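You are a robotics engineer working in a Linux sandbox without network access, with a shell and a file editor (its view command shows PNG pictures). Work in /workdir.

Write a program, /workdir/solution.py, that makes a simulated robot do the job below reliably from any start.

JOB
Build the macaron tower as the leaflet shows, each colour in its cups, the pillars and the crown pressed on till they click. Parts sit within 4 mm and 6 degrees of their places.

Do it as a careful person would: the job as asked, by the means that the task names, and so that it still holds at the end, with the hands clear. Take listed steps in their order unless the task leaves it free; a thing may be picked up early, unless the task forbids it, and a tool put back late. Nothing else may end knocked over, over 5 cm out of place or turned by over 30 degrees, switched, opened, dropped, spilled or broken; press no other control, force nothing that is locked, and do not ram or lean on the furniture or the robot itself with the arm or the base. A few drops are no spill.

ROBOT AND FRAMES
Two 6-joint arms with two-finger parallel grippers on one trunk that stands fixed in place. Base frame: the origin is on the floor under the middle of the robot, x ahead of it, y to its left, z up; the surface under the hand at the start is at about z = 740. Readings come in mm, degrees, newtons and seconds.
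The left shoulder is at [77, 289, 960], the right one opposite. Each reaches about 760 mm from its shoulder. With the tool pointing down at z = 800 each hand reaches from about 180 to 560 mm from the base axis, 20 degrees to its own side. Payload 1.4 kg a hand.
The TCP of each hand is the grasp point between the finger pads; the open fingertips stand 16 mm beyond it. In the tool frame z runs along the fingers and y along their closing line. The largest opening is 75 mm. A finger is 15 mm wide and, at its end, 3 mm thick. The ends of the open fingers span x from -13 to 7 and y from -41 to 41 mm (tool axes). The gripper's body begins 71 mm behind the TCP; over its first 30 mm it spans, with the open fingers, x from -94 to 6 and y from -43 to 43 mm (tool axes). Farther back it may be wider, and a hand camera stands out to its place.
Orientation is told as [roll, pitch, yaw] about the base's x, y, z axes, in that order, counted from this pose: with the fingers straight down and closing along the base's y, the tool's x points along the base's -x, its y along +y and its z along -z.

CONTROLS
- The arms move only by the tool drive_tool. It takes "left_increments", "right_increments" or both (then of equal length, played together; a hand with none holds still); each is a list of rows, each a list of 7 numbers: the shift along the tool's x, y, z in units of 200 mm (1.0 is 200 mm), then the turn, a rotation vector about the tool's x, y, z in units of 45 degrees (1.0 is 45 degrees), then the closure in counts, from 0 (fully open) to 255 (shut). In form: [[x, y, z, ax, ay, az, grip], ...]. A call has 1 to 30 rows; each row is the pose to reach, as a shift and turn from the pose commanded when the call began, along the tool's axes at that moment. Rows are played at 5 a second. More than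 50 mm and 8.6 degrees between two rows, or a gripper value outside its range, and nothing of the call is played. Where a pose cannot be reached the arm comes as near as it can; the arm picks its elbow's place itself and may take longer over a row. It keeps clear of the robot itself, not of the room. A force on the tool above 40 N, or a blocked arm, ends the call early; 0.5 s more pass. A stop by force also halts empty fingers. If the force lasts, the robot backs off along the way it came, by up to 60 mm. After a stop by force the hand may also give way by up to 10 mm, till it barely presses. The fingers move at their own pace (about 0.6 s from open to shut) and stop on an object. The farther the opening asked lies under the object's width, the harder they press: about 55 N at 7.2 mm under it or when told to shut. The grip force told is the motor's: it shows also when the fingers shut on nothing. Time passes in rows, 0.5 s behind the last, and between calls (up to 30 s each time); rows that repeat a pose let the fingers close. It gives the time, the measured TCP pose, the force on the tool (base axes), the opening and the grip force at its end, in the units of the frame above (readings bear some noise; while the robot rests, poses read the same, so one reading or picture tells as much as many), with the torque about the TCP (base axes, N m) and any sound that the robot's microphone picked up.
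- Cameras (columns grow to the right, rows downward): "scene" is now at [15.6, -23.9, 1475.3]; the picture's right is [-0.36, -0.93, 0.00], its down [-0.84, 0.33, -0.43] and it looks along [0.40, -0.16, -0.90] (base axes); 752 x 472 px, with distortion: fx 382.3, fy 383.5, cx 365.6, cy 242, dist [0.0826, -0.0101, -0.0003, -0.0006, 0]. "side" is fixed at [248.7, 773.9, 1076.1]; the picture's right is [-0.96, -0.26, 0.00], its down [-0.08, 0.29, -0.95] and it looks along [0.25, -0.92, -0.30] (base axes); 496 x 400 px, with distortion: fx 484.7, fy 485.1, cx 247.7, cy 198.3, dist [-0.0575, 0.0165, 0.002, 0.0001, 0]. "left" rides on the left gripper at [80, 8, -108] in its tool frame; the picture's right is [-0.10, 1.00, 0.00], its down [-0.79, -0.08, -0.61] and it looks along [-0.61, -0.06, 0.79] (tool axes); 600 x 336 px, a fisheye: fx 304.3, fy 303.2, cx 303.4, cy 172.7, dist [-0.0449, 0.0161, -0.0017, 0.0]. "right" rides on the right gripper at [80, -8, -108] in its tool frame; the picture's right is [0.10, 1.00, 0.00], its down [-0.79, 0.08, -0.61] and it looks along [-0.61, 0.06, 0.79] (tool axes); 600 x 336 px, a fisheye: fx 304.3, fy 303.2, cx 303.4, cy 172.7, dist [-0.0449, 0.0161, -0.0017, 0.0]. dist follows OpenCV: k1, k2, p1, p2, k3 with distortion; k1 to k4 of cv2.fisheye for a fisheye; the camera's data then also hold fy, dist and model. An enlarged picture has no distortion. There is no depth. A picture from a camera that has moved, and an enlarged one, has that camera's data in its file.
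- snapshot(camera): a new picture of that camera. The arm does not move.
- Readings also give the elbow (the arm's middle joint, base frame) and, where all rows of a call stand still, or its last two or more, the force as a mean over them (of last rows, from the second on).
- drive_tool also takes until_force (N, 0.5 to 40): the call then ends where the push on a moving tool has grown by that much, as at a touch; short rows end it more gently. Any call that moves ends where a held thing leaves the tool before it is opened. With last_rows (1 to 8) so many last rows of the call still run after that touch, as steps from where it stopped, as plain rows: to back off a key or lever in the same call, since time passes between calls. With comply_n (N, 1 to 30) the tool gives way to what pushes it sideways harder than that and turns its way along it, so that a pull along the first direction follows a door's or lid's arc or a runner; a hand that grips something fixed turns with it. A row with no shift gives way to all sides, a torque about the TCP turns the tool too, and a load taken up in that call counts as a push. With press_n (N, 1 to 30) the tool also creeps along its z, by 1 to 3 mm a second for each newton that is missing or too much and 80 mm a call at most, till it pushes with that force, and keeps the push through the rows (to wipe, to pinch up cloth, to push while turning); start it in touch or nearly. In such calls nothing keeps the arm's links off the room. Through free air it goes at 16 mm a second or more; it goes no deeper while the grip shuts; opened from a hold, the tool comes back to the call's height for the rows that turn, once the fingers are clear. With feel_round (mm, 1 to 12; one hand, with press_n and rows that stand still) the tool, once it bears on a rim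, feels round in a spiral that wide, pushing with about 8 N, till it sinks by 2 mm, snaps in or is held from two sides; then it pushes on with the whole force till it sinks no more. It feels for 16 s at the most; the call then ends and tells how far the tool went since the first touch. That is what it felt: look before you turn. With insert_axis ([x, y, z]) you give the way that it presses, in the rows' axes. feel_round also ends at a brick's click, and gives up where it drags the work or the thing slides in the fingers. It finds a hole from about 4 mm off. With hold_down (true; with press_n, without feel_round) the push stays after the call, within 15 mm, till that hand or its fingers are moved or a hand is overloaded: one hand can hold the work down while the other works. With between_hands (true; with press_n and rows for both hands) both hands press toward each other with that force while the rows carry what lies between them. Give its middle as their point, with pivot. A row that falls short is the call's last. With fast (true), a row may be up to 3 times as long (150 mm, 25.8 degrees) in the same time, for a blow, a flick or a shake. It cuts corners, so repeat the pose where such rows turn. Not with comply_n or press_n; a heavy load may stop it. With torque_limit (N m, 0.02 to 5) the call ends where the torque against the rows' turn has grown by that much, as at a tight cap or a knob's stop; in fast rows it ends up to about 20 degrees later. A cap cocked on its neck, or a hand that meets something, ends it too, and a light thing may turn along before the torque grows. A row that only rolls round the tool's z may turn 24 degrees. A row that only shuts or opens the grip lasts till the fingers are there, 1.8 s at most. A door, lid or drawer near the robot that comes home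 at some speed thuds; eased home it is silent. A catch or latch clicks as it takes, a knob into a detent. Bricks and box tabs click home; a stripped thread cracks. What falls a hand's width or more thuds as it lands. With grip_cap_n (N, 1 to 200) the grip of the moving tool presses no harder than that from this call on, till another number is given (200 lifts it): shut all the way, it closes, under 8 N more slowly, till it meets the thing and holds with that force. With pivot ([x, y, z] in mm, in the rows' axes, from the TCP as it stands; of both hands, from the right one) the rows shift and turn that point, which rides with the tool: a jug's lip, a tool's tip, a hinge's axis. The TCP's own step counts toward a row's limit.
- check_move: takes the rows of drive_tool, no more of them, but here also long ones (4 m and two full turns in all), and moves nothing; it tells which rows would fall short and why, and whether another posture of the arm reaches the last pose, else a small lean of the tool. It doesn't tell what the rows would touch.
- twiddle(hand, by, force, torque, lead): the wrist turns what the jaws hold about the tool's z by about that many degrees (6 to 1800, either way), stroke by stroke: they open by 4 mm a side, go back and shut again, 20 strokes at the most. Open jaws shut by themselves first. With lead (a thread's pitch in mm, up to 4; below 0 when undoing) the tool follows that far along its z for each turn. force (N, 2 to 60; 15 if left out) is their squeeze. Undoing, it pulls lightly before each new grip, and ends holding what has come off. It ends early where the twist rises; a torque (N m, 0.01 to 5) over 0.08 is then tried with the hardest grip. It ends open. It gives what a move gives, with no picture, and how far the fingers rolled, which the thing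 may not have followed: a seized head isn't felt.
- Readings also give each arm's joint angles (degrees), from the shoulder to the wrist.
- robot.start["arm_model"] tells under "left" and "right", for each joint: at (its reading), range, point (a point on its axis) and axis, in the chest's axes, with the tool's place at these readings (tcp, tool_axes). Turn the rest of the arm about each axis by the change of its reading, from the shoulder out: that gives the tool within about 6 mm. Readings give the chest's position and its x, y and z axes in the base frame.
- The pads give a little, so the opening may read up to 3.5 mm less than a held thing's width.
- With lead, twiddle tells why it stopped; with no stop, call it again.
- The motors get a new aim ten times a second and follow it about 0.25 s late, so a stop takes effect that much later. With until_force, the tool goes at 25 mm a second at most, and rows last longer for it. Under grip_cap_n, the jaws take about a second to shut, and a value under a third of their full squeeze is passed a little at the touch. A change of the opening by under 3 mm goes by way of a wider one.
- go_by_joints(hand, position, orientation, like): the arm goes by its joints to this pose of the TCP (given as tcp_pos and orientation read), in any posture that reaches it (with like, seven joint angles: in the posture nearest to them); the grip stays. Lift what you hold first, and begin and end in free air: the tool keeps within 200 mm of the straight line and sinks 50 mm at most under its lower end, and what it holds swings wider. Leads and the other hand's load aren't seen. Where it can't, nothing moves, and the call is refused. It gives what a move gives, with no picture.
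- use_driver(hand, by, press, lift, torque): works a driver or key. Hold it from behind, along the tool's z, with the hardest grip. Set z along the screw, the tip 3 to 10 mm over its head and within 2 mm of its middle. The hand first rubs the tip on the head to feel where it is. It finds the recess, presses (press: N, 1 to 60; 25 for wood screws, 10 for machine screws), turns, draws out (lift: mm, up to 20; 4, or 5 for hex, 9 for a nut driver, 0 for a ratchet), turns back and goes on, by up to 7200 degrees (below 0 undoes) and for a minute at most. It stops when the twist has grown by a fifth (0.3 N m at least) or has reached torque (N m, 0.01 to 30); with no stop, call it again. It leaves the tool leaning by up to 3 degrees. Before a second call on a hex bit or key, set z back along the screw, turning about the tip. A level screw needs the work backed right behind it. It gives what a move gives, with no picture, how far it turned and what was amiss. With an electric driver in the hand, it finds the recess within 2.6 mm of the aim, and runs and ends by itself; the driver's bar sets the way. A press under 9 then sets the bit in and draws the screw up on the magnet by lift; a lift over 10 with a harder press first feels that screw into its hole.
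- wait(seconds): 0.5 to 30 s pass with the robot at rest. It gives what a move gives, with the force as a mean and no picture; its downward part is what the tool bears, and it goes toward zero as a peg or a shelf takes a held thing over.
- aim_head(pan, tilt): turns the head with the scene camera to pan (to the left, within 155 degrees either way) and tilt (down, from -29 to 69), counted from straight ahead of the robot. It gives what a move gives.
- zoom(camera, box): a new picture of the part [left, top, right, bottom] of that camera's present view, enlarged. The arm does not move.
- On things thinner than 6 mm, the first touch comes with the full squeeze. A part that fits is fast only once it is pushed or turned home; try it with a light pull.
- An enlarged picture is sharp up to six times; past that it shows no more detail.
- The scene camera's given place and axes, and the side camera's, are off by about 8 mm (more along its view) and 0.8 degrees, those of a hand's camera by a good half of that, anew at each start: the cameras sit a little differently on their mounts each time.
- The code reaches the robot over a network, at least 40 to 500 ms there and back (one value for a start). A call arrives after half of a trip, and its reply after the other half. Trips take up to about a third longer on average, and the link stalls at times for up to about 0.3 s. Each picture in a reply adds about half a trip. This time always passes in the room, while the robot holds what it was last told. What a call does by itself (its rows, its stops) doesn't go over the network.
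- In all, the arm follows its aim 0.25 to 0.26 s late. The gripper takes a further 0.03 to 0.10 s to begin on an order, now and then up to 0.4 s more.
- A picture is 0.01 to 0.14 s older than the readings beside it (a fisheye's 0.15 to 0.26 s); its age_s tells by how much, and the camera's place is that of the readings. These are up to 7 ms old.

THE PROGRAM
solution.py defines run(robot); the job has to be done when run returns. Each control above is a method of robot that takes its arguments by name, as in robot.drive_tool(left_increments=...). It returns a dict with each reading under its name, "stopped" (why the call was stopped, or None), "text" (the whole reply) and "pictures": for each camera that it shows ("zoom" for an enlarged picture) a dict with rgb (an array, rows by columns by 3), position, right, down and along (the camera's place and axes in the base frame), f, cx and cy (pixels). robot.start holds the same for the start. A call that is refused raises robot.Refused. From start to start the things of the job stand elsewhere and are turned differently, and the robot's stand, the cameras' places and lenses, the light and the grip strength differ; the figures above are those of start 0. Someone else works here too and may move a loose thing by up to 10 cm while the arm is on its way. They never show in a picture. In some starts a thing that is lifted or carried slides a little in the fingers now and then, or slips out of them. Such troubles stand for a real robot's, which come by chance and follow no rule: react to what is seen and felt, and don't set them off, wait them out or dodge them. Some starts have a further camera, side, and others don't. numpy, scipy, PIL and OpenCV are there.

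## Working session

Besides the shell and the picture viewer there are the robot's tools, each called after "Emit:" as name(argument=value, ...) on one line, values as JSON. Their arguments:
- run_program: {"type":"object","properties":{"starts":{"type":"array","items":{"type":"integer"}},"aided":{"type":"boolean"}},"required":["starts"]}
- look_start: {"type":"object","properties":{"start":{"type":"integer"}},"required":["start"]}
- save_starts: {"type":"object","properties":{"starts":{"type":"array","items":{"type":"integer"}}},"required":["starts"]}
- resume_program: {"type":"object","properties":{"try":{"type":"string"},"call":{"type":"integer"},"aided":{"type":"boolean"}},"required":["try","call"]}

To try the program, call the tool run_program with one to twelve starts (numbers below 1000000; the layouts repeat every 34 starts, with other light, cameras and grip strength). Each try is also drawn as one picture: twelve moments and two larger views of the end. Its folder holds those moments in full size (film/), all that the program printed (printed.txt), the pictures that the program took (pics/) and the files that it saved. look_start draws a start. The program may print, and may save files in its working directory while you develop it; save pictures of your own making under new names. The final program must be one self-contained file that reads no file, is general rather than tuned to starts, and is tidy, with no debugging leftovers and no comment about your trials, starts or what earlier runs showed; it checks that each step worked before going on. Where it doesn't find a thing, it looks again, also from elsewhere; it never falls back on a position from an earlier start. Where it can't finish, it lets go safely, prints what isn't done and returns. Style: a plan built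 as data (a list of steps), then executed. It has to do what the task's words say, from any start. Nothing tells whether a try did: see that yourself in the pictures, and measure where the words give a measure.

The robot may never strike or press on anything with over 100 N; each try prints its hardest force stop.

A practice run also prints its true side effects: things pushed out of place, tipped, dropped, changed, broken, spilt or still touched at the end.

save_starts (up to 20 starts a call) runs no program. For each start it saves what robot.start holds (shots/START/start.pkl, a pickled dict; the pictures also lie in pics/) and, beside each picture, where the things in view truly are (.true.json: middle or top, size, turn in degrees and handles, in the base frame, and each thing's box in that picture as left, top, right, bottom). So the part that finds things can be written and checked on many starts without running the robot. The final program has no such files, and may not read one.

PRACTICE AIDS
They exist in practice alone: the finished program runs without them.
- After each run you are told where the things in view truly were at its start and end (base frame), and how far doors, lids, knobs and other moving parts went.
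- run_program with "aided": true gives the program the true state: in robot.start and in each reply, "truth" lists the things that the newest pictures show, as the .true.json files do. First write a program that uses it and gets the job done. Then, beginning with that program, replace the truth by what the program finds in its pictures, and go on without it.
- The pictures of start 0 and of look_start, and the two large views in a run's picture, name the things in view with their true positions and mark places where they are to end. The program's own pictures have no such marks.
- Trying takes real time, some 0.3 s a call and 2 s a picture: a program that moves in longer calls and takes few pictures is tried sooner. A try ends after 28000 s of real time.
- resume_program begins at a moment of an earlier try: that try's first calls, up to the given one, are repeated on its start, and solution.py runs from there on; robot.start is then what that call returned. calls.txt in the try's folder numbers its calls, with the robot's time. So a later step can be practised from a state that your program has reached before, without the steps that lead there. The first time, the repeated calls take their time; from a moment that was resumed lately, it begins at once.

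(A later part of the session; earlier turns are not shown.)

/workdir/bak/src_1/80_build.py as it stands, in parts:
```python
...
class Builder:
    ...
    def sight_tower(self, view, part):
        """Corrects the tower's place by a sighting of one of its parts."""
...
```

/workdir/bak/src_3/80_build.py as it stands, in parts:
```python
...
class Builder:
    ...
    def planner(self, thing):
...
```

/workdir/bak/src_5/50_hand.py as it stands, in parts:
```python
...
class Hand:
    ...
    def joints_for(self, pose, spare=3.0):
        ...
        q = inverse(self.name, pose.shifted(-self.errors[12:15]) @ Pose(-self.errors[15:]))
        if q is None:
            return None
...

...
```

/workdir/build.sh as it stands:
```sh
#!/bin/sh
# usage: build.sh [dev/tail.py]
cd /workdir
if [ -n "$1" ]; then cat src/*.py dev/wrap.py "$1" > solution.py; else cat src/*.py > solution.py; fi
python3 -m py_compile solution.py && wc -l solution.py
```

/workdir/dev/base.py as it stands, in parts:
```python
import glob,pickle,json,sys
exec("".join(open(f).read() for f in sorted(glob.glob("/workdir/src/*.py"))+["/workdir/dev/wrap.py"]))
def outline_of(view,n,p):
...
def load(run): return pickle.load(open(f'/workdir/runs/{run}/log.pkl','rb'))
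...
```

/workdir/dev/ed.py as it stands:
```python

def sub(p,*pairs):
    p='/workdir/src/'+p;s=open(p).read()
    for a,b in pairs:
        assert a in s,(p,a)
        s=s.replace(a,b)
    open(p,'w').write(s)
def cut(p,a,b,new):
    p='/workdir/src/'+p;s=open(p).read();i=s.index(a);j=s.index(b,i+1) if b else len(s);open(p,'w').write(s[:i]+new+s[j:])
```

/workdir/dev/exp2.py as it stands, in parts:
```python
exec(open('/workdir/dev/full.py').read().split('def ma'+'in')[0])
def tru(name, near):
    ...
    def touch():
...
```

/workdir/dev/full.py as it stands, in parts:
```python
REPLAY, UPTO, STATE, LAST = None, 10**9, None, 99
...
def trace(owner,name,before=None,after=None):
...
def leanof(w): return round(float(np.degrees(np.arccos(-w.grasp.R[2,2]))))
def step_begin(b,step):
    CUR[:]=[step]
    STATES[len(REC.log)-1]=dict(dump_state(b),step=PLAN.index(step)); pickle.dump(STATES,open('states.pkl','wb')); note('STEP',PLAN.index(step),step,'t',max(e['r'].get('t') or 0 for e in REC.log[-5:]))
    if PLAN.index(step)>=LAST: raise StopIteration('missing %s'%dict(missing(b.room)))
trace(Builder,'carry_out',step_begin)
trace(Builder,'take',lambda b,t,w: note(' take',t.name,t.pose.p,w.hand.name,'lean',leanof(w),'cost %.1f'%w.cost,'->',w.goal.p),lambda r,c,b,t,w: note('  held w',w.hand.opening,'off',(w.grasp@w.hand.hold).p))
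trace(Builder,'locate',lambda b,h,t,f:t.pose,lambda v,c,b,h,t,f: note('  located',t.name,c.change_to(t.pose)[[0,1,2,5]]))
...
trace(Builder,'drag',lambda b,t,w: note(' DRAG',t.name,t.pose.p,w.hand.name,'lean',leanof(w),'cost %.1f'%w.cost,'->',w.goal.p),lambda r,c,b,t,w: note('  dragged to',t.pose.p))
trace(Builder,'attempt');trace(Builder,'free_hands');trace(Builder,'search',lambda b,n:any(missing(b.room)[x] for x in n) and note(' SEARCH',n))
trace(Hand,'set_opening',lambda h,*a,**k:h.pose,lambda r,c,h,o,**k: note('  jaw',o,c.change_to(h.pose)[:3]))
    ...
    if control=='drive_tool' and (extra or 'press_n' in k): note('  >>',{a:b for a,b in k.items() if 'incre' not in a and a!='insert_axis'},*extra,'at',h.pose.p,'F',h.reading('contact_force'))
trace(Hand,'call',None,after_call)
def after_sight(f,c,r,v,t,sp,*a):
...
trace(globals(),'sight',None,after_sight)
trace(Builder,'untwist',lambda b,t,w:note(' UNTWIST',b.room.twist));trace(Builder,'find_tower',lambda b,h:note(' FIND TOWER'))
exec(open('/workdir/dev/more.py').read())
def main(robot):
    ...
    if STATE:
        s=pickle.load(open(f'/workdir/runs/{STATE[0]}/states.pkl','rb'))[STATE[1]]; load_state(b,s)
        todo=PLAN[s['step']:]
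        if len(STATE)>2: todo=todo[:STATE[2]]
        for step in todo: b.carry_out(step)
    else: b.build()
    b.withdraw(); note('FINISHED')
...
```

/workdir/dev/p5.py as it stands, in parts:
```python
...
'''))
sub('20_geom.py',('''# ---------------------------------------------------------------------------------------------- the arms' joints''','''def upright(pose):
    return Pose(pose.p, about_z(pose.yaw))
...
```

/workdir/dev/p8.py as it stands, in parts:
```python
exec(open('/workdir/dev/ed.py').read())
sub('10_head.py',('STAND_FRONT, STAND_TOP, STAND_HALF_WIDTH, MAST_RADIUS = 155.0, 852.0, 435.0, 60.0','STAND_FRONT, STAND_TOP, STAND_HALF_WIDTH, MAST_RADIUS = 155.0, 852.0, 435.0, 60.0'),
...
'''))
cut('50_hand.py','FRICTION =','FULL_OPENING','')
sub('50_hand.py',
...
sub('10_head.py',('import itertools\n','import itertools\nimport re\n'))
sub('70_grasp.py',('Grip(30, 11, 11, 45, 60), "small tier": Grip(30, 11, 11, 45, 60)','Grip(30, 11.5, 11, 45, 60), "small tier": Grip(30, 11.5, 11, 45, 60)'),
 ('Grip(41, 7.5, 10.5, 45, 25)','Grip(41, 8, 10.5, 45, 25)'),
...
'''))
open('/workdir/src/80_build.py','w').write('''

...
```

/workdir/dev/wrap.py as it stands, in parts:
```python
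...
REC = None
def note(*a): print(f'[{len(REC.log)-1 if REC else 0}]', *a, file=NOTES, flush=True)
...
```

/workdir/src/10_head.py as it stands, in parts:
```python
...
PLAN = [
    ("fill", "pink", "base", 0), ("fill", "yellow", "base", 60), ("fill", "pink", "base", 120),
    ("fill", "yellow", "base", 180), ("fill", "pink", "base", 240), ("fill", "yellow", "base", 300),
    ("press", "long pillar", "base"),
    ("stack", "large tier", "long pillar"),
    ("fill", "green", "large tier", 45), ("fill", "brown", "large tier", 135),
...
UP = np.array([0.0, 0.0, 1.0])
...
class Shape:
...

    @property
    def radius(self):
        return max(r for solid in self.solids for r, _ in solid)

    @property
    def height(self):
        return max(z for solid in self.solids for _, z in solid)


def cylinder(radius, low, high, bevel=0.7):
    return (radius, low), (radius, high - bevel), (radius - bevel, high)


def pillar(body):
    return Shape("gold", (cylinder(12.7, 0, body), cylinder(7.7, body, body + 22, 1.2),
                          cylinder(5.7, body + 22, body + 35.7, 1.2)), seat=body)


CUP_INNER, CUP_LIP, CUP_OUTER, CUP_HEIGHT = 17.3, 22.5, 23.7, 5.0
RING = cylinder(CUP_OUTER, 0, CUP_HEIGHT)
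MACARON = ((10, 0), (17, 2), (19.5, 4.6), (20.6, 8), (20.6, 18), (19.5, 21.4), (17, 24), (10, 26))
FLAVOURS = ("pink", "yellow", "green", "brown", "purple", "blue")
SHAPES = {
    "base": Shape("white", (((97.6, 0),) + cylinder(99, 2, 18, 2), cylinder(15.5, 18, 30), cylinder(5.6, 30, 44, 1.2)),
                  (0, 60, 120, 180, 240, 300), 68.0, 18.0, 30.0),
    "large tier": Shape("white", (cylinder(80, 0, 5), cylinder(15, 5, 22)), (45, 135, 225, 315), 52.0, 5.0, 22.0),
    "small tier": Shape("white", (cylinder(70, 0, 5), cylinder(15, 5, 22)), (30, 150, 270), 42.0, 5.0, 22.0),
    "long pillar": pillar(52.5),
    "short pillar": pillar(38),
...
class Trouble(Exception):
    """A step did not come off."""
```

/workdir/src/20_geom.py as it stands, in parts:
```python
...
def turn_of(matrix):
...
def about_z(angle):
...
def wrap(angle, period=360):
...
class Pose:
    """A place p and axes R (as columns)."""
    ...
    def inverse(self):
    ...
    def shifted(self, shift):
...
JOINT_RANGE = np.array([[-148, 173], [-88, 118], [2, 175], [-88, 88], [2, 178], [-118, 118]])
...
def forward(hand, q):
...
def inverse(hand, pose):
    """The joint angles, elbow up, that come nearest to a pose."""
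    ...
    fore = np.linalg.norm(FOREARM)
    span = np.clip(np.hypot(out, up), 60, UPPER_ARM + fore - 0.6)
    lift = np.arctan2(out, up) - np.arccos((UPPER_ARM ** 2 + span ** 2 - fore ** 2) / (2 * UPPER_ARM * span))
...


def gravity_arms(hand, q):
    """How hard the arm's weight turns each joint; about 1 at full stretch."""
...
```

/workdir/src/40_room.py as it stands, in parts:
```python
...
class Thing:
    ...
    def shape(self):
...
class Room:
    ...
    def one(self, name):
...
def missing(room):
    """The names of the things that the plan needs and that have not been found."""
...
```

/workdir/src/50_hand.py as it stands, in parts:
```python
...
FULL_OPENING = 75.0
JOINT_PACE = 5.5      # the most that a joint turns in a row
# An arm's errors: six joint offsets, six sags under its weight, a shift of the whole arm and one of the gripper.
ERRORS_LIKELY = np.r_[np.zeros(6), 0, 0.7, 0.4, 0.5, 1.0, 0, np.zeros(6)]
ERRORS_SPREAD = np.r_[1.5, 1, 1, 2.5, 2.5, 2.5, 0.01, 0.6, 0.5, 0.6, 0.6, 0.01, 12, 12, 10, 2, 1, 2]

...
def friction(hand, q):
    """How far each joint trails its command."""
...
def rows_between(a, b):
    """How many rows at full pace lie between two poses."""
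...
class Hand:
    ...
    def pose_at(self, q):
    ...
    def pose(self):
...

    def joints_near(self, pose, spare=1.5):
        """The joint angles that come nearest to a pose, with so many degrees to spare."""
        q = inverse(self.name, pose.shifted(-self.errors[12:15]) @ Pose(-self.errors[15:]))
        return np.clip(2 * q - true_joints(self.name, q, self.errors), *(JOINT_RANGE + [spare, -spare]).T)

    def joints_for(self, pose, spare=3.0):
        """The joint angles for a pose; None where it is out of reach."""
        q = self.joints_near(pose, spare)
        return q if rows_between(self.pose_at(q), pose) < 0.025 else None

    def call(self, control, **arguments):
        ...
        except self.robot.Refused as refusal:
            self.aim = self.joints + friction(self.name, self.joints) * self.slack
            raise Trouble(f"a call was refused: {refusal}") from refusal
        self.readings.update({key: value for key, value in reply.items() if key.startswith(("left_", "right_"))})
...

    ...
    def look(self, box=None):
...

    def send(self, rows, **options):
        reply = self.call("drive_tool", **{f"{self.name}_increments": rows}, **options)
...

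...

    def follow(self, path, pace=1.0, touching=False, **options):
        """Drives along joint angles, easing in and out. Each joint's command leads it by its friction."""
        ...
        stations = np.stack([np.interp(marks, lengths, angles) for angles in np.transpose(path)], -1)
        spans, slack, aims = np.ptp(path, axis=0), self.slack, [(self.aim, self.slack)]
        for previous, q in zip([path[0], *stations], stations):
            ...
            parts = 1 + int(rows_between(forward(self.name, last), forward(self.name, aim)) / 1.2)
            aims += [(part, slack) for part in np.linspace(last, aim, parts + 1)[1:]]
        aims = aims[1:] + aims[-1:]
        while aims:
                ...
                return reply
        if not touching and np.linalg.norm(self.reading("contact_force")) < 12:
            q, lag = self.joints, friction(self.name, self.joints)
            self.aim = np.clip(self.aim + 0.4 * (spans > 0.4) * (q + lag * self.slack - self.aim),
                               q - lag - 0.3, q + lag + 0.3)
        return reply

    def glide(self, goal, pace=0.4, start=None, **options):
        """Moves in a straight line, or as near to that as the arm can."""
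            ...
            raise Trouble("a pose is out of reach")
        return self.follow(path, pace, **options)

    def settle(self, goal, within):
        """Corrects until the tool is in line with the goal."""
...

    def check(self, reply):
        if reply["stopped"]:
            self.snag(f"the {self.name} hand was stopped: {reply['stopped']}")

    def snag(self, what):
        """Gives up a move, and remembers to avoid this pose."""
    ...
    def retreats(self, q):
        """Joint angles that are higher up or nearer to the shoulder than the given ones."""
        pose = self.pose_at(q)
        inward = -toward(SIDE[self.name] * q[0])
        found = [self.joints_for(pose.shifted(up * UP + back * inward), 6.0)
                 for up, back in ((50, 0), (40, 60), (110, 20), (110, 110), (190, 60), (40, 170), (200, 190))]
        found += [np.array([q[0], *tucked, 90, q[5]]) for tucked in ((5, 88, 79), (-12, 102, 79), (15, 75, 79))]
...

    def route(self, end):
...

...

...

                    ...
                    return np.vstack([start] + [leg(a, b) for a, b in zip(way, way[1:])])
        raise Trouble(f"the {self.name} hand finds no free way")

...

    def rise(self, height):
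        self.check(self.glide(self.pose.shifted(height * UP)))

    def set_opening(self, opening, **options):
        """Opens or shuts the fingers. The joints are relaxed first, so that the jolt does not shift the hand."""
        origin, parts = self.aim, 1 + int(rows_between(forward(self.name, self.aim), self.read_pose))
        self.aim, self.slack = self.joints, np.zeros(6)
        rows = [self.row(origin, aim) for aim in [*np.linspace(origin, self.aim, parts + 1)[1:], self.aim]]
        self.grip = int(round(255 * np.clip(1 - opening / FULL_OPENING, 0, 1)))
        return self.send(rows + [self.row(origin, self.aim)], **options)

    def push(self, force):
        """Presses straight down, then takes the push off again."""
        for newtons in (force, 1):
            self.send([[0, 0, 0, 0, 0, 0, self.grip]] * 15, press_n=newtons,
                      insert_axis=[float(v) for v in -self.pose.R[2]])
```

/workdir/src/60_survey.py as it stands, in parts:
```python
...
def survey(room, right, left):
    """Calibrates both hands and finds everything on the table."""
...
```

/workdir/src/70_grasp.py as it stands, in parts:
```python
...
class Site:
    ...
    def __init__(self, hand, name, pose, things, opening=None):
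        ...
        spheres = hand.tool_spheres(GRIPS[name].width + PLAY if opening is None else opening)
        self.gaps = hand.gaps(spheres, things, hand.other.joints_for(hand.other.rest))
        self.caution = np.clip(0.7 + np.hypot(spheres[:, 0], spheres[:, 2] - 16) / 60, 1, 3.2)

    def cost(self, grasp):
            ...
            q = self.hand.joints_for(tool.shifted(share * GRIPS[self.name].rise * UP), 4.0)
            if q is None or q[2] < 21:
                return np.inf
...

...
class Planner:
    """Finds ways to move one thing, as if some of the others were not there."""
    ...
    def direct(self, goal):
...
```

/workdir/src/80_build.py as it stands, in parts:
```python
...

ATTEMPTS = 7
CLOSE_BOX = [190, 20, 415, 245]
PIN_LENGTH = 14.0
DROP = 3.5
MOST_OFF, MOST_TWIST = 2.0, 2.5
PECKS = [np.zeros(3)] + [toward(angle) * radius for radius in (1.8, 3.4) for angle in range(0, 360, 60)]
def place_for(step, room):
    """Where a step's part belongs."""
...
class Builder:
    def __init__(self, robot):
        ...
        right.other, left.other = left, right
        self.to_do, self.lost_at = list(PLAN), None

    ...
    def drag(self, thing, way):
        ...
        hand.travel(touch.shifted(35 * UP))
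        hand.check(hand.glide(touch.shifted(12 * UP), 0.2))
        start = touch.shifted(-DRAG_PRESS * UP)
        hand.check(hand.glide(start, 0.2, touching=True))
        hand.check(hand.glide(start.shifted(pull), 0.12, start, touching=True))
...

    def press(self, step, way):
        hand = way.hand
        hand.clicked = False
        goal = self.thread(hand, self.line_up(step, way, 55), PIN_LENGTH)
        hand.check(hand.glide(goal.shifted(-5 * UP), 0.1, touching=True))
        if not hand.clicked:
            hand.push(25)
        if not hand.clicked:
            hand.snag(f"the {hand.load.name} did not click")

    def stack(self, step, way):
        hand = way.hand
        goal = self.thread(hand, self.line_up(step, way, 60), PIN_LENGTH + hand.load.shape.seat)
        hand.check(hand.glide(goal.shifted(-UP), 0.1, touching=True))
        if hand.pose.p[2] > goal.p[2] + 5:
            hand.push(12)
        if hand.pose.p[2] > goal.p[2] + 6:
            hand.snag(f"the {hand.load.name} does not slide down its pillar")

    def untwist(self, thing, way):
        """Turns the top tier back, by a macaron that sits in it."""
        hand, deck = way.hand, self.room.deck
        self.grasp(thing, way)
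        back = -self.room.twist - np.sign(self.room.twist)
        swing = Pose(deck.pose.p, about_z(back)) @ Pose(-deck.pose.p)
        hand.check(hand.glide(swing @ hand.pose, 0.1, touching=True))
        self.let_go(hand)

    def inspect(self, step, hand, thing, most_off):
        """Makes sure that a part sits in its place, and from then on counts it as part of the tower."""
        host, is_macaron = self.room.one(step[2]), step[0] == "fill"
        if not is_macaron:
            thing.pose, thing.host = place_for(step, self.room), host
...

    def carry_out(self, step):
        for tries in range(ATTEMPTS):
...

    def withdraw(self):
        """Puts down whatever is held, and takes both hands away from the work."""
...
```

View /workdir/dev/t.png

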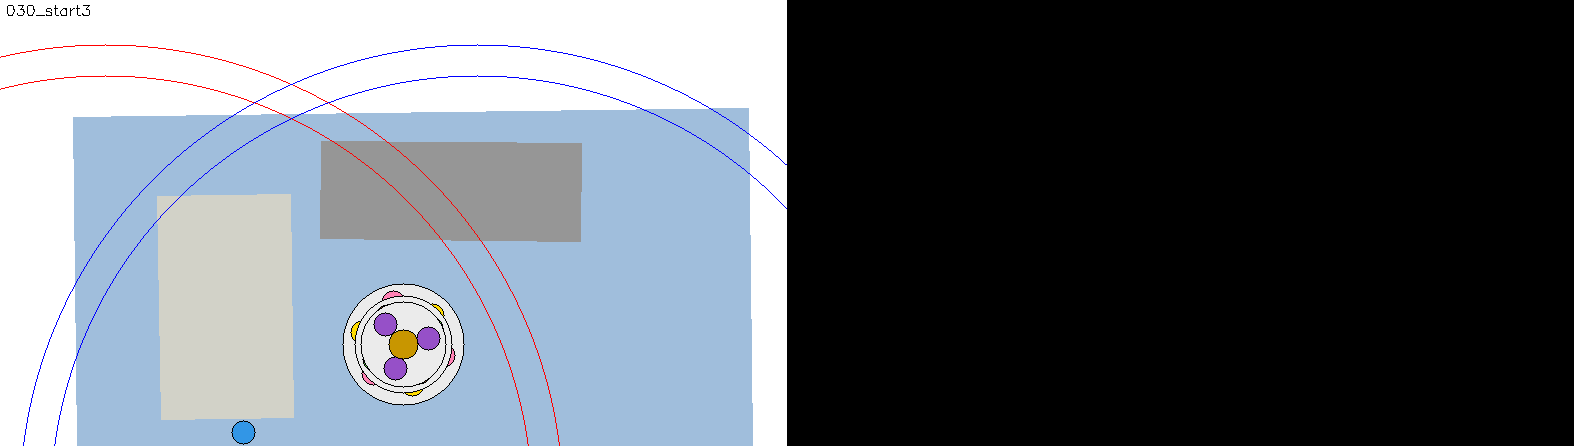

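```bash
cd /workdir && cat > dev/x.py <<'E'
exec(open('/workdir/dev/ed.py').read())
sub('20_geom.py',("UPPER_ARM + fore - 0.6)","UPPER_ARM + fore - 0.01)"))
sub('50_hand.py',('''JOINT_PACE = 5.5      # the most that a joint turns in a row
''','''JOINT_PACE = 5.5      # the most that a joint turns in a row
LEAST_BEND = 25.0     # with a straighter elbow the arm does not follow well
BEND = np.array([0, -0.49, 1, -0.51, 0, 0])     # bends a stretched arm and leaves the tool nearly in place
'''))
cut('50_hand.py','    def joints_near(self','    def joints_for(self','''    def joints_near(self, pose, spare=1.5):
        """The joint angles that come nearest to a pose, with so many degrees to spare."""
        q = inverse(self.name, pose.shifted(-self.errors[12:15]) @ Pose(-self.errors[15:])) - self.errors[:6]
        q = q - self.errors[6:12] * gravity_arms(self.name, q)
        return np.clip(q + BEND * max(LEAST_BEND - q[2], 0), *(JOINT_RANGE + [spare, -spare]).T)

''')
sub('50_hand.py',("return q if rows_between(self.pose_at(q), pose) < 0.025 else None","return q if q[2] > LEAST_BEND + 2 and rows_between(self.pose_at(q), pose) < 0.05 else None"),
('''            self.aim = self.joints + friction(self.name, self.joints) * self.slack
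            raise Trouble(f"a call was refused''','''            raise Trouble(f"a call was refused'''))
cut('50_hand.py','    def send(self','    def follow(self','''    def drive(self, aims, **options):
        """Plays commands, each as (joint angles, slack, grip). Gives the reason if they were stopped."""
        while aims:
            origin, rows = forward(self.name, self.aim).inverse(), []
            for aim, _, grip in aims[:30]:
                step = origin @ forward(self.name, aim)
                rows.append([*map(float, step.p / 200), *map(float, turn_of(step.R) / 45), grip])
                if np.linalg.norm(turn_of(step.R)) > 90:
                    break
            reply = self.call("drive_tool", **{f"{self.name}_increments": rows}, **options)
            self.aim, self.slack, self.grip = aims[len(rows) - 1]
            aims = aims[len(rows):]
            if reply["stopped"] or "out of reach" in reply["text"]:
                self.aim, self.slack = self.joints, np.zeros(6)
                return reply["stopped"] or "a row fell short"
        return None

''')
sub('50_hand.py',("def follow(self, path, pace=1.0, touching=False, **options):","def follow(self, path, pace=1.0, touching=False):"),
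("spans, slack, aims = np.ptp(path, axis=0), self.slack, [(self.aim, self.slack)]","spans, slack, aims = np.ptp(path, axis=0), self.slack, [(self.aim, self.slack, self.grip)]"),
("aims += [(part, slack) for part","aims += [(part, slack, self.grip) for part"))
cut('50_hand.py','        aims = aims[1:] + aims[-1:]','        if not touching and','''        stopped = self.drive(aims[1:] + aims[-1:])
        if stopped:
            self.snag(f"the {self.name} hand was stopped: {stopped}")
''')
sub('50_hand.py',("q - lag - 0.3, q + lag + 0.3)\n        return reply\n","q - lag - 0.3, q + lag + 0.3)\n"),
("def glide(self, goal, pace=0.4, start=None, **options):","def glide(self, goal, pace=0.4, start=None, touching=False):"),
("return self.follow(path, pace, **options)","self.follow(path, pace, touching)"),
('''    def check(self, reply):
        if reply["stopped"]:
            self.snag(f"the {self.name} hand was stopped: {reply['stopped']}")

''',''),
('''"""Joint angles that are higher up or nearer to the shoulder than the given ones."""''','''"""Joint angles that are higher up than the given ones, and nearer to the shoulder or farther out."""'''),
('''        found = [self.joints_for(pose.shifted(up * UP + back * inward), 6.0)
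                 for up, back in ((50, 0), (40, 60), (110, 20), (110, 110), (190, 60), (40, 170), (200, 190))]''',
'''        shifts = [up * UP + back * inward
                  for up, back in ((50, 0), (40, 60), (110, 20), (110, 110), (190, 60), (40, 170), (200, 190))]
        found = [self.joints_for(pose.shifted(shift), 6.0) for shift in [*shifts, [70, 0, 50], [70, 0, 150]]]'''),
('''        raise Trouble(f"the {self.name} hand finds no free way")''','''        self.snags.append(self.pose_at(end))
        raise Trouble(f"the {self.name} hand finds no free way")'''))
cut('50_hand.py','    def rise(self',None,'''    def rise(self, height):
        goal = self.pose.shifted(height * UP)
        for _ in range(3):
            self.glide(goal)
            if self.pose.p[2] > goal.p[2] - 12:
                return
        self.snag(f"the {self.name} hand does not come up")

    def push(self, goal, depths, is_home):
        """Aims ever deeper under a goal, which makes the soft joints press ever harder, till the load is home."""
        start = self.pose
        for depth in depths:
            deeper = goal.shifted(-depth * UP)
            self.glide(deeper, 0.1, start, touching=True)
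            if is_home():
                return
            start = deeper
        self.snag(f"the {self.load.name} does not go home")

    def set_opening(self, opening, **options):
        """Opens or shuts the fingers. The joints are relaxed first, so that the jolt does not shift the hand."""
        q, parts = self.joints, 1 + int(3 * rows_between(forward(self.name, self.aim), self.read_pose))
        aims = [(aim, np.zeros(6), self.grip) for aim in [*np.linspace(self.aim, q, parts + 1)[1:], q]]
        grip = int(round(255 * np.clip(1 - opening / FULL_OPENING, 0, 1)))
        if self.drive(aims + [(q, np.zeros(6), grip)], **options):
            self.drive([(self.aim, self.slack, grip)], **options)


''')
import re,glob
for f in glob.glob('/workdir/src/*.py'):
    s=open(f).read();s2=re.sub(r'\b(?:self|hand)\.check\((.*)\)\n',r'\1\n',s)
    if s2!=s: open(f,'w').write(s2)
sub('70_grasp.py',("if q is None or q[2] < 21:","if q is None:"),("hand.other.joints_for(hand.other.rest)","hand.other.joints_near(hand.other.rest)"))
cut('80_build.py','    def press(self','    def inspect(self','''    def press(self, step, way):
        hand = way.hand
        hand.clicked = False
        goal = self.thread(hand, self.line_up(step, way, 55), PIN_LENGTH)
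        hand.push(goal, (5, 10, 15, 21, 28), lambda: hand.clicked)

    def stack(self, step, way):
        hand = way.hand
        goal = self.thread(hand, self.line_up(step, way, 60), PIN_LENGTH + hand.load.shape.seat)
        hand.push(goal, (1, 7, 14), lambda: hand.pose.p[2] < goal.p[2] + 5)

    def untwist(self):
        """Turns the top plate back where it has been turned, by a macaron that sits in it."""
        for _ in range(3):
            deck, twist = self.room.deck, self.room.twist
            planners = [Planner(self.hands, thing) for thing in self.room.things
                        if thing.host is deck and thing.name in FLAVOURS and abs(twist) > MOST_TWIST]
            swing = Pose(deck.pose.p, about_z(-np.clip(twist + np.sign(twist), -20, 20))) @ Pose(-deck.pose.p)
            ways = {planner.thing: planner.swung(swing) for planner in planners}
            if not any(ways.values()):
                return
            thing, way = min(((thing, way) for thing, way in ways.items() if way), key=lambda pair: pair[1].cost)
            self.grasp(thing, way)
            way.hand.glide(swing @ way.hand.pose, 0.1, touching=True)
            self.let_go(way.hand)
            thing.host = deck
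            for other in self.room.things:
                if deck in (other, other.host) and other is not thing:
                    other.pose = swing @ other.pose
            sight_tower(self.room, self.look(way.hand))

''')
E
python3 dev/x.py && grep -n "check(" src/*.py; sed -n '/def attempt/,/def free_hands/p' src/80_build.py; grep -c UNTWIST runs/029*/notes.txt runs/030*/notes.txt | tr '\n' ' '; grep -h -A12 UNTWIST runs/02[0-9]*/notes.txt | cut -c1-120 | head -40
```

```text
    def attempt(self, step, most_off):
        way = self.fetch(step)
        thing = way.hand.load
        getattr(self, step[0])(step, way)
        self.let_go(way.hand)
        self.inspect(step, way.hand, thing, most_off)
        for _ in range(3):
            if step[0] == "fill" and thing.host is self.room.deck and abs(self.room.twist) > MOST_TWIST:
                self.untwist(thing, way)
                self.inspect(step, way.hand, thing, most_off)

    def free_hands(self):
runs/029_start11/notes.txt:0 runs/029_start12/notes.txt:0 runs/029_start16/notes.txt:0 runs/029_start21/notes.txt:0 runs/029_start23/notes.txt:0 runs/029_start24/notes.txt:0 runs/029_start27/notes.txt:0 runs/029_start29/notes.txt:0 runs/030_start11/notes.txt:0 runs/030_start12/notes.txt:0 runs/030_start21/notes.txt:0 runs/030_start23/notes.txt:0 runs/030_start29/notes.txt:0 runs/030_start3/notes.txt:0 runs/030_start5/notes.txt:0 runs/030_start6/notes.txt:0 [246]  UNTWIST 3.403036220468266
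[247]   tower large tier [-0.2 -0.1  0.1 -0.1] z0 4.3 twist 3.3 
[247]   located green [-0.4 -0.3 -0.1 -0.1]
[248]   settled 0 [-1.   1.  -0.6]
[249]   touch [ 0.9 -0.5  0.7  0.1 -0.2 -0. ] F [ 0.5 -0.4  1.6]
[250]   jaw 0 [ 0.4 -0.1  0.4]
[251]   touch [ 1.1  0.7  0.3 -0.1 -0.4  0.6] F [ 1.8 -0.7 -0.7]
[252]   jaw 55.0 [ 0.5  0.5 -0.2]
[254]   tower large tier [ 0.1 -0.5 -0.2 -0.8] z0 4.2 twist 2.5 
[255]   VERDICT green [0.3 0.  0.1] 0.81 58
[255]  UNTWIST 2.5211126445802563
[256]   tower large tier [-0.1 -0.  -0.1 -0.1] z0 4.1 twist 2.4 
[256]   located green [-0.3 -0.3 -0.4 -0.3]
[257]   settled 0 [ 0.5  0.6 -0.5]
[258]   touch [-0.5  0.8 -0.7  0.  -0.1  0. ] F [-0.5 -0.2  0. ]
[259]   jaw 0 [-0.8  1.  -0. ]
[260]   touch [ 1.4 -0.8  0.2 -0.3 -0.5  0.3] F [ 2.4 -0.7  0. ]
[261]   jaw 55.0 [ 0.4  0.6 -0.1]
[263]   tower large tier [ 0.1  0.1 -0.3 -0.6] z0 3.8 twist 1.8 
[264]   VERDICT green [ 0.3 -0.2  0. ] 0.75 54
[264] STEP 9 ('fill', 'brown', 'large tier', 135) t 441.4
[264]  take brown [ 716.6 -105.3  738.1] right lean 50 cost 15.7 -> [411. -92. 744.]
[266]   located brown [5.3 0.7 4.7 0.4]
```

```bash
cd /workdir && cat > dev/x.py <<'E'
exec(open('/workdir/dev/ed.py').read())
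cut('80_build.py','    def untwist(self','    def inspect(self','''    def untwist(self, most_twist):
        """Turns the top plate back where it has been turned, by the macarons that sit in it."""
        for step, thing in reversed(self.done.items()):
            deck, twist = self.room.deck, self.room.twist
            if abs(twist) > most_twist and thing.host is deck and thing.name in FLAVOURS:
                way = Planner(self.hands, thing).direct(thing.pose)
                if way:
                    back = about_z(-np.clip(twist + np.sign(twist), -15, 15))
                    self.grasp(thing, way)
                    way.hand.glide(Pose(deck.pose.p, back) @ Pose(-deck.pose.p) @ way.hand.pose, 0.1, touching=True)
                    self.let_go(way.hand)
                    self.inspect(step, way.hand, thing, MOST_OFF[-1])

''')
cut('80_build.py','    def attempt(self','    def free_hands(self','''    def attempt(self, step, most_off):
        way = self.fetch(step)
        thing = way.hand.load
        getattr(self, step[0])(step, way)
        self.let_go(way.hand)
        self.inspect(step, way.hand, thing, most_off)
        self.done[step] = thing
        self.untwist(2.5 if step[2] == self.room.deck.name and step[0] == "fill" else 4.5)

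''')
cut('80_build.py','    def carry_out(self','    def withdraw(self','''    @property
    def to_do(self):
        return [step for step in PLAN if step not in self.done or not self.done[step].built]

    def carry_out(self):
        """Works through the plan. A step that does not come off is tried again."""
        tries, in_trouble = Counter(), False
        while self.to_do:
            step = self.to_do[0]
            tries[step] += 1
            try:
                if in_trouble:
                    self.free_hands()
                self.attempt(step, MOST_OFF[min(tries[step], len(MOST_OFF)) - 1])
                in_trouble = False
            except Trouble:
                in_trouble = True
                if tries[step] >= ATTEMPTS:
                    raise

    def build(self):
        survey(self.room, *self.hands)
        self.search(list(missing(self.room)))
        base = self.room.one("base")
        base.pose = Pose(base.pose.p, about_z(-90 + wrap(base.pose.yaw + 90, 60)))
        self.carry_out()

''')
sub('80_build.py',("ATTEMPTS = 7","ATTEMPTS = 12"),("MOST_OFF, MOST_TWIST = 2.0, 2.5","MOST_OFF = (2.0, 2.3, 2.6, 2.9, 3.2)     # how far off a macaron may sit, from attempt to attempt"),
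("self.to_do, self.lost_at = list(PLAN), None","self.done, self.lost_at = {}, None"),
("        hand.glide(touch.shifted(12 * UP), 0.2)\n","        hand.glide(touch.shifted(12 * UP), 0.2)\n        hand.settle(touch.shifted(12 * UP), 3.0)\n"))
s=open('/workdir/dev/full.py').read()
s=s.replace("def step_begin(b,step):\n    CUR[:]=[step]\n","def step_begin(b,step,*a):\n    if CUR==[step]: return\n    CUR[:]=[step]\n").replace("trace(Builder,'carry_out',step_begin)\n","").replace("trace(Builder,'attempt');","trace(Builder,'attempt',step_begin);")
s=s.replace("trace(Builder,'untwist',lambda b,t,w:note(' UNTWIST',b.room.twist))","trace(Builder,'untwist',lambda b,m:abs(b.room.twist)>m and note(' UNTWIST',b.room.twist))")
s=s.replace("""        todo=PLAN[s['step']:]
        if len(STATE)>2: todo=todo[:STATE[2]]
        for step in todo: b.carry_out(step)
""","""        for step in PLAN[:s['step']]: b.done[step]=min((t for t in b.room.things if t.name==step[1] and t.built),key=lambda t:np.linalg.norm(t.pose.p-place_for(step,b.room).p))
        if len(STATE)>2: del PLAN[s['step']+STATE[2]:]
        b.carry_out()
""")
s=s.replace("trace(Hand,'call',None,after_call)","trace(Hand,'call',None,after_call);trace(Hand,'push',lambda h,*a:len(REC.log),lambda r,c,h,g,*a:note('  PUSHED',len(REC.log)-c))")
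open('/workdir/dev/full.py','w').write(s)
E
python3 dev/x.py && ./build.sh dev/full.py && python3 -m pyflakes <(cat src/*.py) 2>&1 | head; export OMP_NUM_THREADS=1; (python3 dev/pl.py 030_start23:156 029_start21 029_start24:153 > dev/a.txt 2>&1 &); python3 dev/pl.py 029_start11 029_start29 022_start6:328 022_start16:107 > dev/b.txt 2>&1; sleep 60; cat dev/a.txt dev/b.txt
```

```text
2117 solution.py
python3.13: No module named pyflakes
030_start23:156
    DRAG pink [737. -37.] 726 right lean 57 tilt -57 cost 18 -> [733. -10.] 733
    DRAG pink [735. -21.] 730 right lean 63 tilt -57 cost 24 -> [735.   7.] 741
    carry green [640.  60.] 627 left lean 38 tilt 0 cost 10 -> [383.  -8.] 446
    DRAG pink [735.  -5.] 741 left lean 68 tilt 68 cost 11 -> [718.  17.] 716
    DRAG pink [725.   7.] 727 left lean 63 tilt 63 cost 4 -> [708.  29.] 702
    DRAG pink [715.  20.] 713 left lean 63 tilt 63 cost 2 -> [698.  42.] 688
    DRAG pink [706.  33.] 699 left lean 57 tilt 57 cost 2 -> [702.  60.] 685
    DRAG pink [704.  48.] 691 left lean 57 tilt 57 cost 2 -> [700.  76.] 678
    DRAG pink [702.  64.] 683 left lean 50 tilt 50 cost 2 -> [698.  92.] 671
    carry brown [554. 123.] 525 left lean 10 tilt 0 cost 8 -> [383.  76.] 393
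    carry pink [699.  80.] 676 left lean 49 tilt 0 cost 15 -> [ 523. -148.] 644
    DRAG yellow [739. 113.] 705 left lean 50 tilt 50 cost 5 -> [715. 127.] 678
    DRAG yellow [725. 121.] 689 left lean 50 tilt 50 cost 2 -> [701. 135.] 662
    56 s
029_start21
    DRAG brown [725.  -4.] 731 left lean 63 tilt 63 cost 5 -> [703.  13.] 704
    DRAG brown [712.   6.] 716 left lean 63 tilt 63 cost 2 -> [693.  26.] 689
    DRAG brown [701.  17.] 701 left lean 57 tilt 57 cost 1 -> [694.  44.] 683
    DRAG brown [697.  33.] 691 left lean 50 tilt 50 cost 1 -> [693.  60.] 677
    carry brown [695.  49.] 683 left lean 49 tilt 0 cost 15 -> [355.  20.] 407
    7 s
029_start24:153
    DRAG pink [735.  54.] 719 left lean 57 tilt 57 cost 7 -> [732.  82.] 706
    DRAG pink [733.  70.] 712 left lean 50 tilt 50 cost 5 -> [730.  98.] 700
    DRAG pink [731.  86.] 705 left lean 50 tilt 50 cost 3 -> [728. 114.] 693
    DRAG pink [729. 102.] 698 left lean 50 tilt -50 cost 2 -> [729. 130.] 690
    DRAG pink [729. 118.] 694 left lean 50 tilt 50 cost 2 -> [729. 146.] 687
    DRAG pink [729. 134.] 690 left lean 50 tilt 50 cost 2 -> [729. 162.] 683
    DRAG pink [729. 150.] 686 left lean 50 tilt 50 cost 2 -> [729. 178.] 680
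    carry pink [729. 166.] 683 left lean 49 tilt 0 cost 20 -> [ 327. -176.] 546
    23 s
029_start11
    DRAG green [747. 126.] 709 left lean 57 tilt -57 cost 2 -> [744. 154.] 699
    DRAG green [745. 142.] 703 left lean 57 tilt -57 cost 2 -> [742. 170.] 694
    DRAG brown [771. 196.] 719 left lean 57 tilt -57 cost 3 -> [744. 203.] 691
    DRAG brown [756. 200.] 703 left lean 57 tilt -57 cost 2 -> [732. 214.] 677
    DRAG brown [742. 208.] 688 left lean 50 tilt -50 cost 2 -> [742. 236.] 685
    DRAG green [743. 158.] 698 left lean 50 tilt -50 cost 2 -> [743. 186.] 693
    DRAG brown [742. 224.] 686 left lean 50 tilt -50 cost 2 -> [742. 252.] 684
    DRAG green [743. 174.] 695 left lean 50 tilt -50 cost 2 -> [743. 202.] 690
    DRAG brown [742. 240.] 685 left lean 50 tilt -50 cost 1 -> [714. 243.] 657
    carry brown [726. 242.] 669 left lean 49 tilt 0 cost 19 -> [355. -36.] 447
    DRAG green [743. 190.] 692 left lean 50 tilt -50 cost 2 -> [743. 218.] 688
    carry green [743. 206.] 690 left lean 49 tilt 0 cost 19 -> [355. -92.] 491
    DRAG small tier [ 736. -609.] 744 right lean 50 tilt 50 cost 4 -> [ 688. -589.] 692
    DRAG small tier [ 699. -594.] 704 right lean 42 tilt 42 cost 3 -> [ 654. -568.] 652
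    44 s
029_start29
    DRAG green [777. 140.] 734 left lean 63 tilt 63 cost 7 -> [751. 151.] 707
    DRAG green [762. 146.] 719 left lean 63 tilt -63 cost 2 -> [736. 157.] 691
    DRAG green [747. 152.] 703 left lean 50 tilt -50 cost 2 -> [733. 176.] 684
    carry green [739. 166.] 692 left lean 49 tilt 0 cost 17 -> [383.  20.] 427
    16 s
022_start6:328
    DRAG brown [759. 149.] 715 left lean 57 tilt -57 cost 3 -> [732. 156.] 687
    DRAG brown [744. 153.] 699 left lean 50 tilt -50 cost 2 -> [727. 170.] 679
    carry brown [735. 162.] 689 left lean 49 tilt 0 cost 16 -> [383.  -8.] 446
    11 s
022_start16:107
    DRAG pink [765. 159.] 719 left lean 63 tilt 57 cost 7 -> [741. 173.] 693
    DRAG pink [751. 167.] 704 left lean 50 tilt 50 cost 3 -> [732. 187.] 681
    DRAG pink [740. 179.] 691 left lean 50 tilt -50 cost 2 -> [736. 207.] 683
    carry pink [738. 195.] 686 left lean 49 tilt 0 cost 17 -> [327.  -8.] 408
    DRAG small tier [ 655. -624.] 678 right lean 42 tilt -42 cost 3 -> [ 636. -599.] 648
    24 s
```

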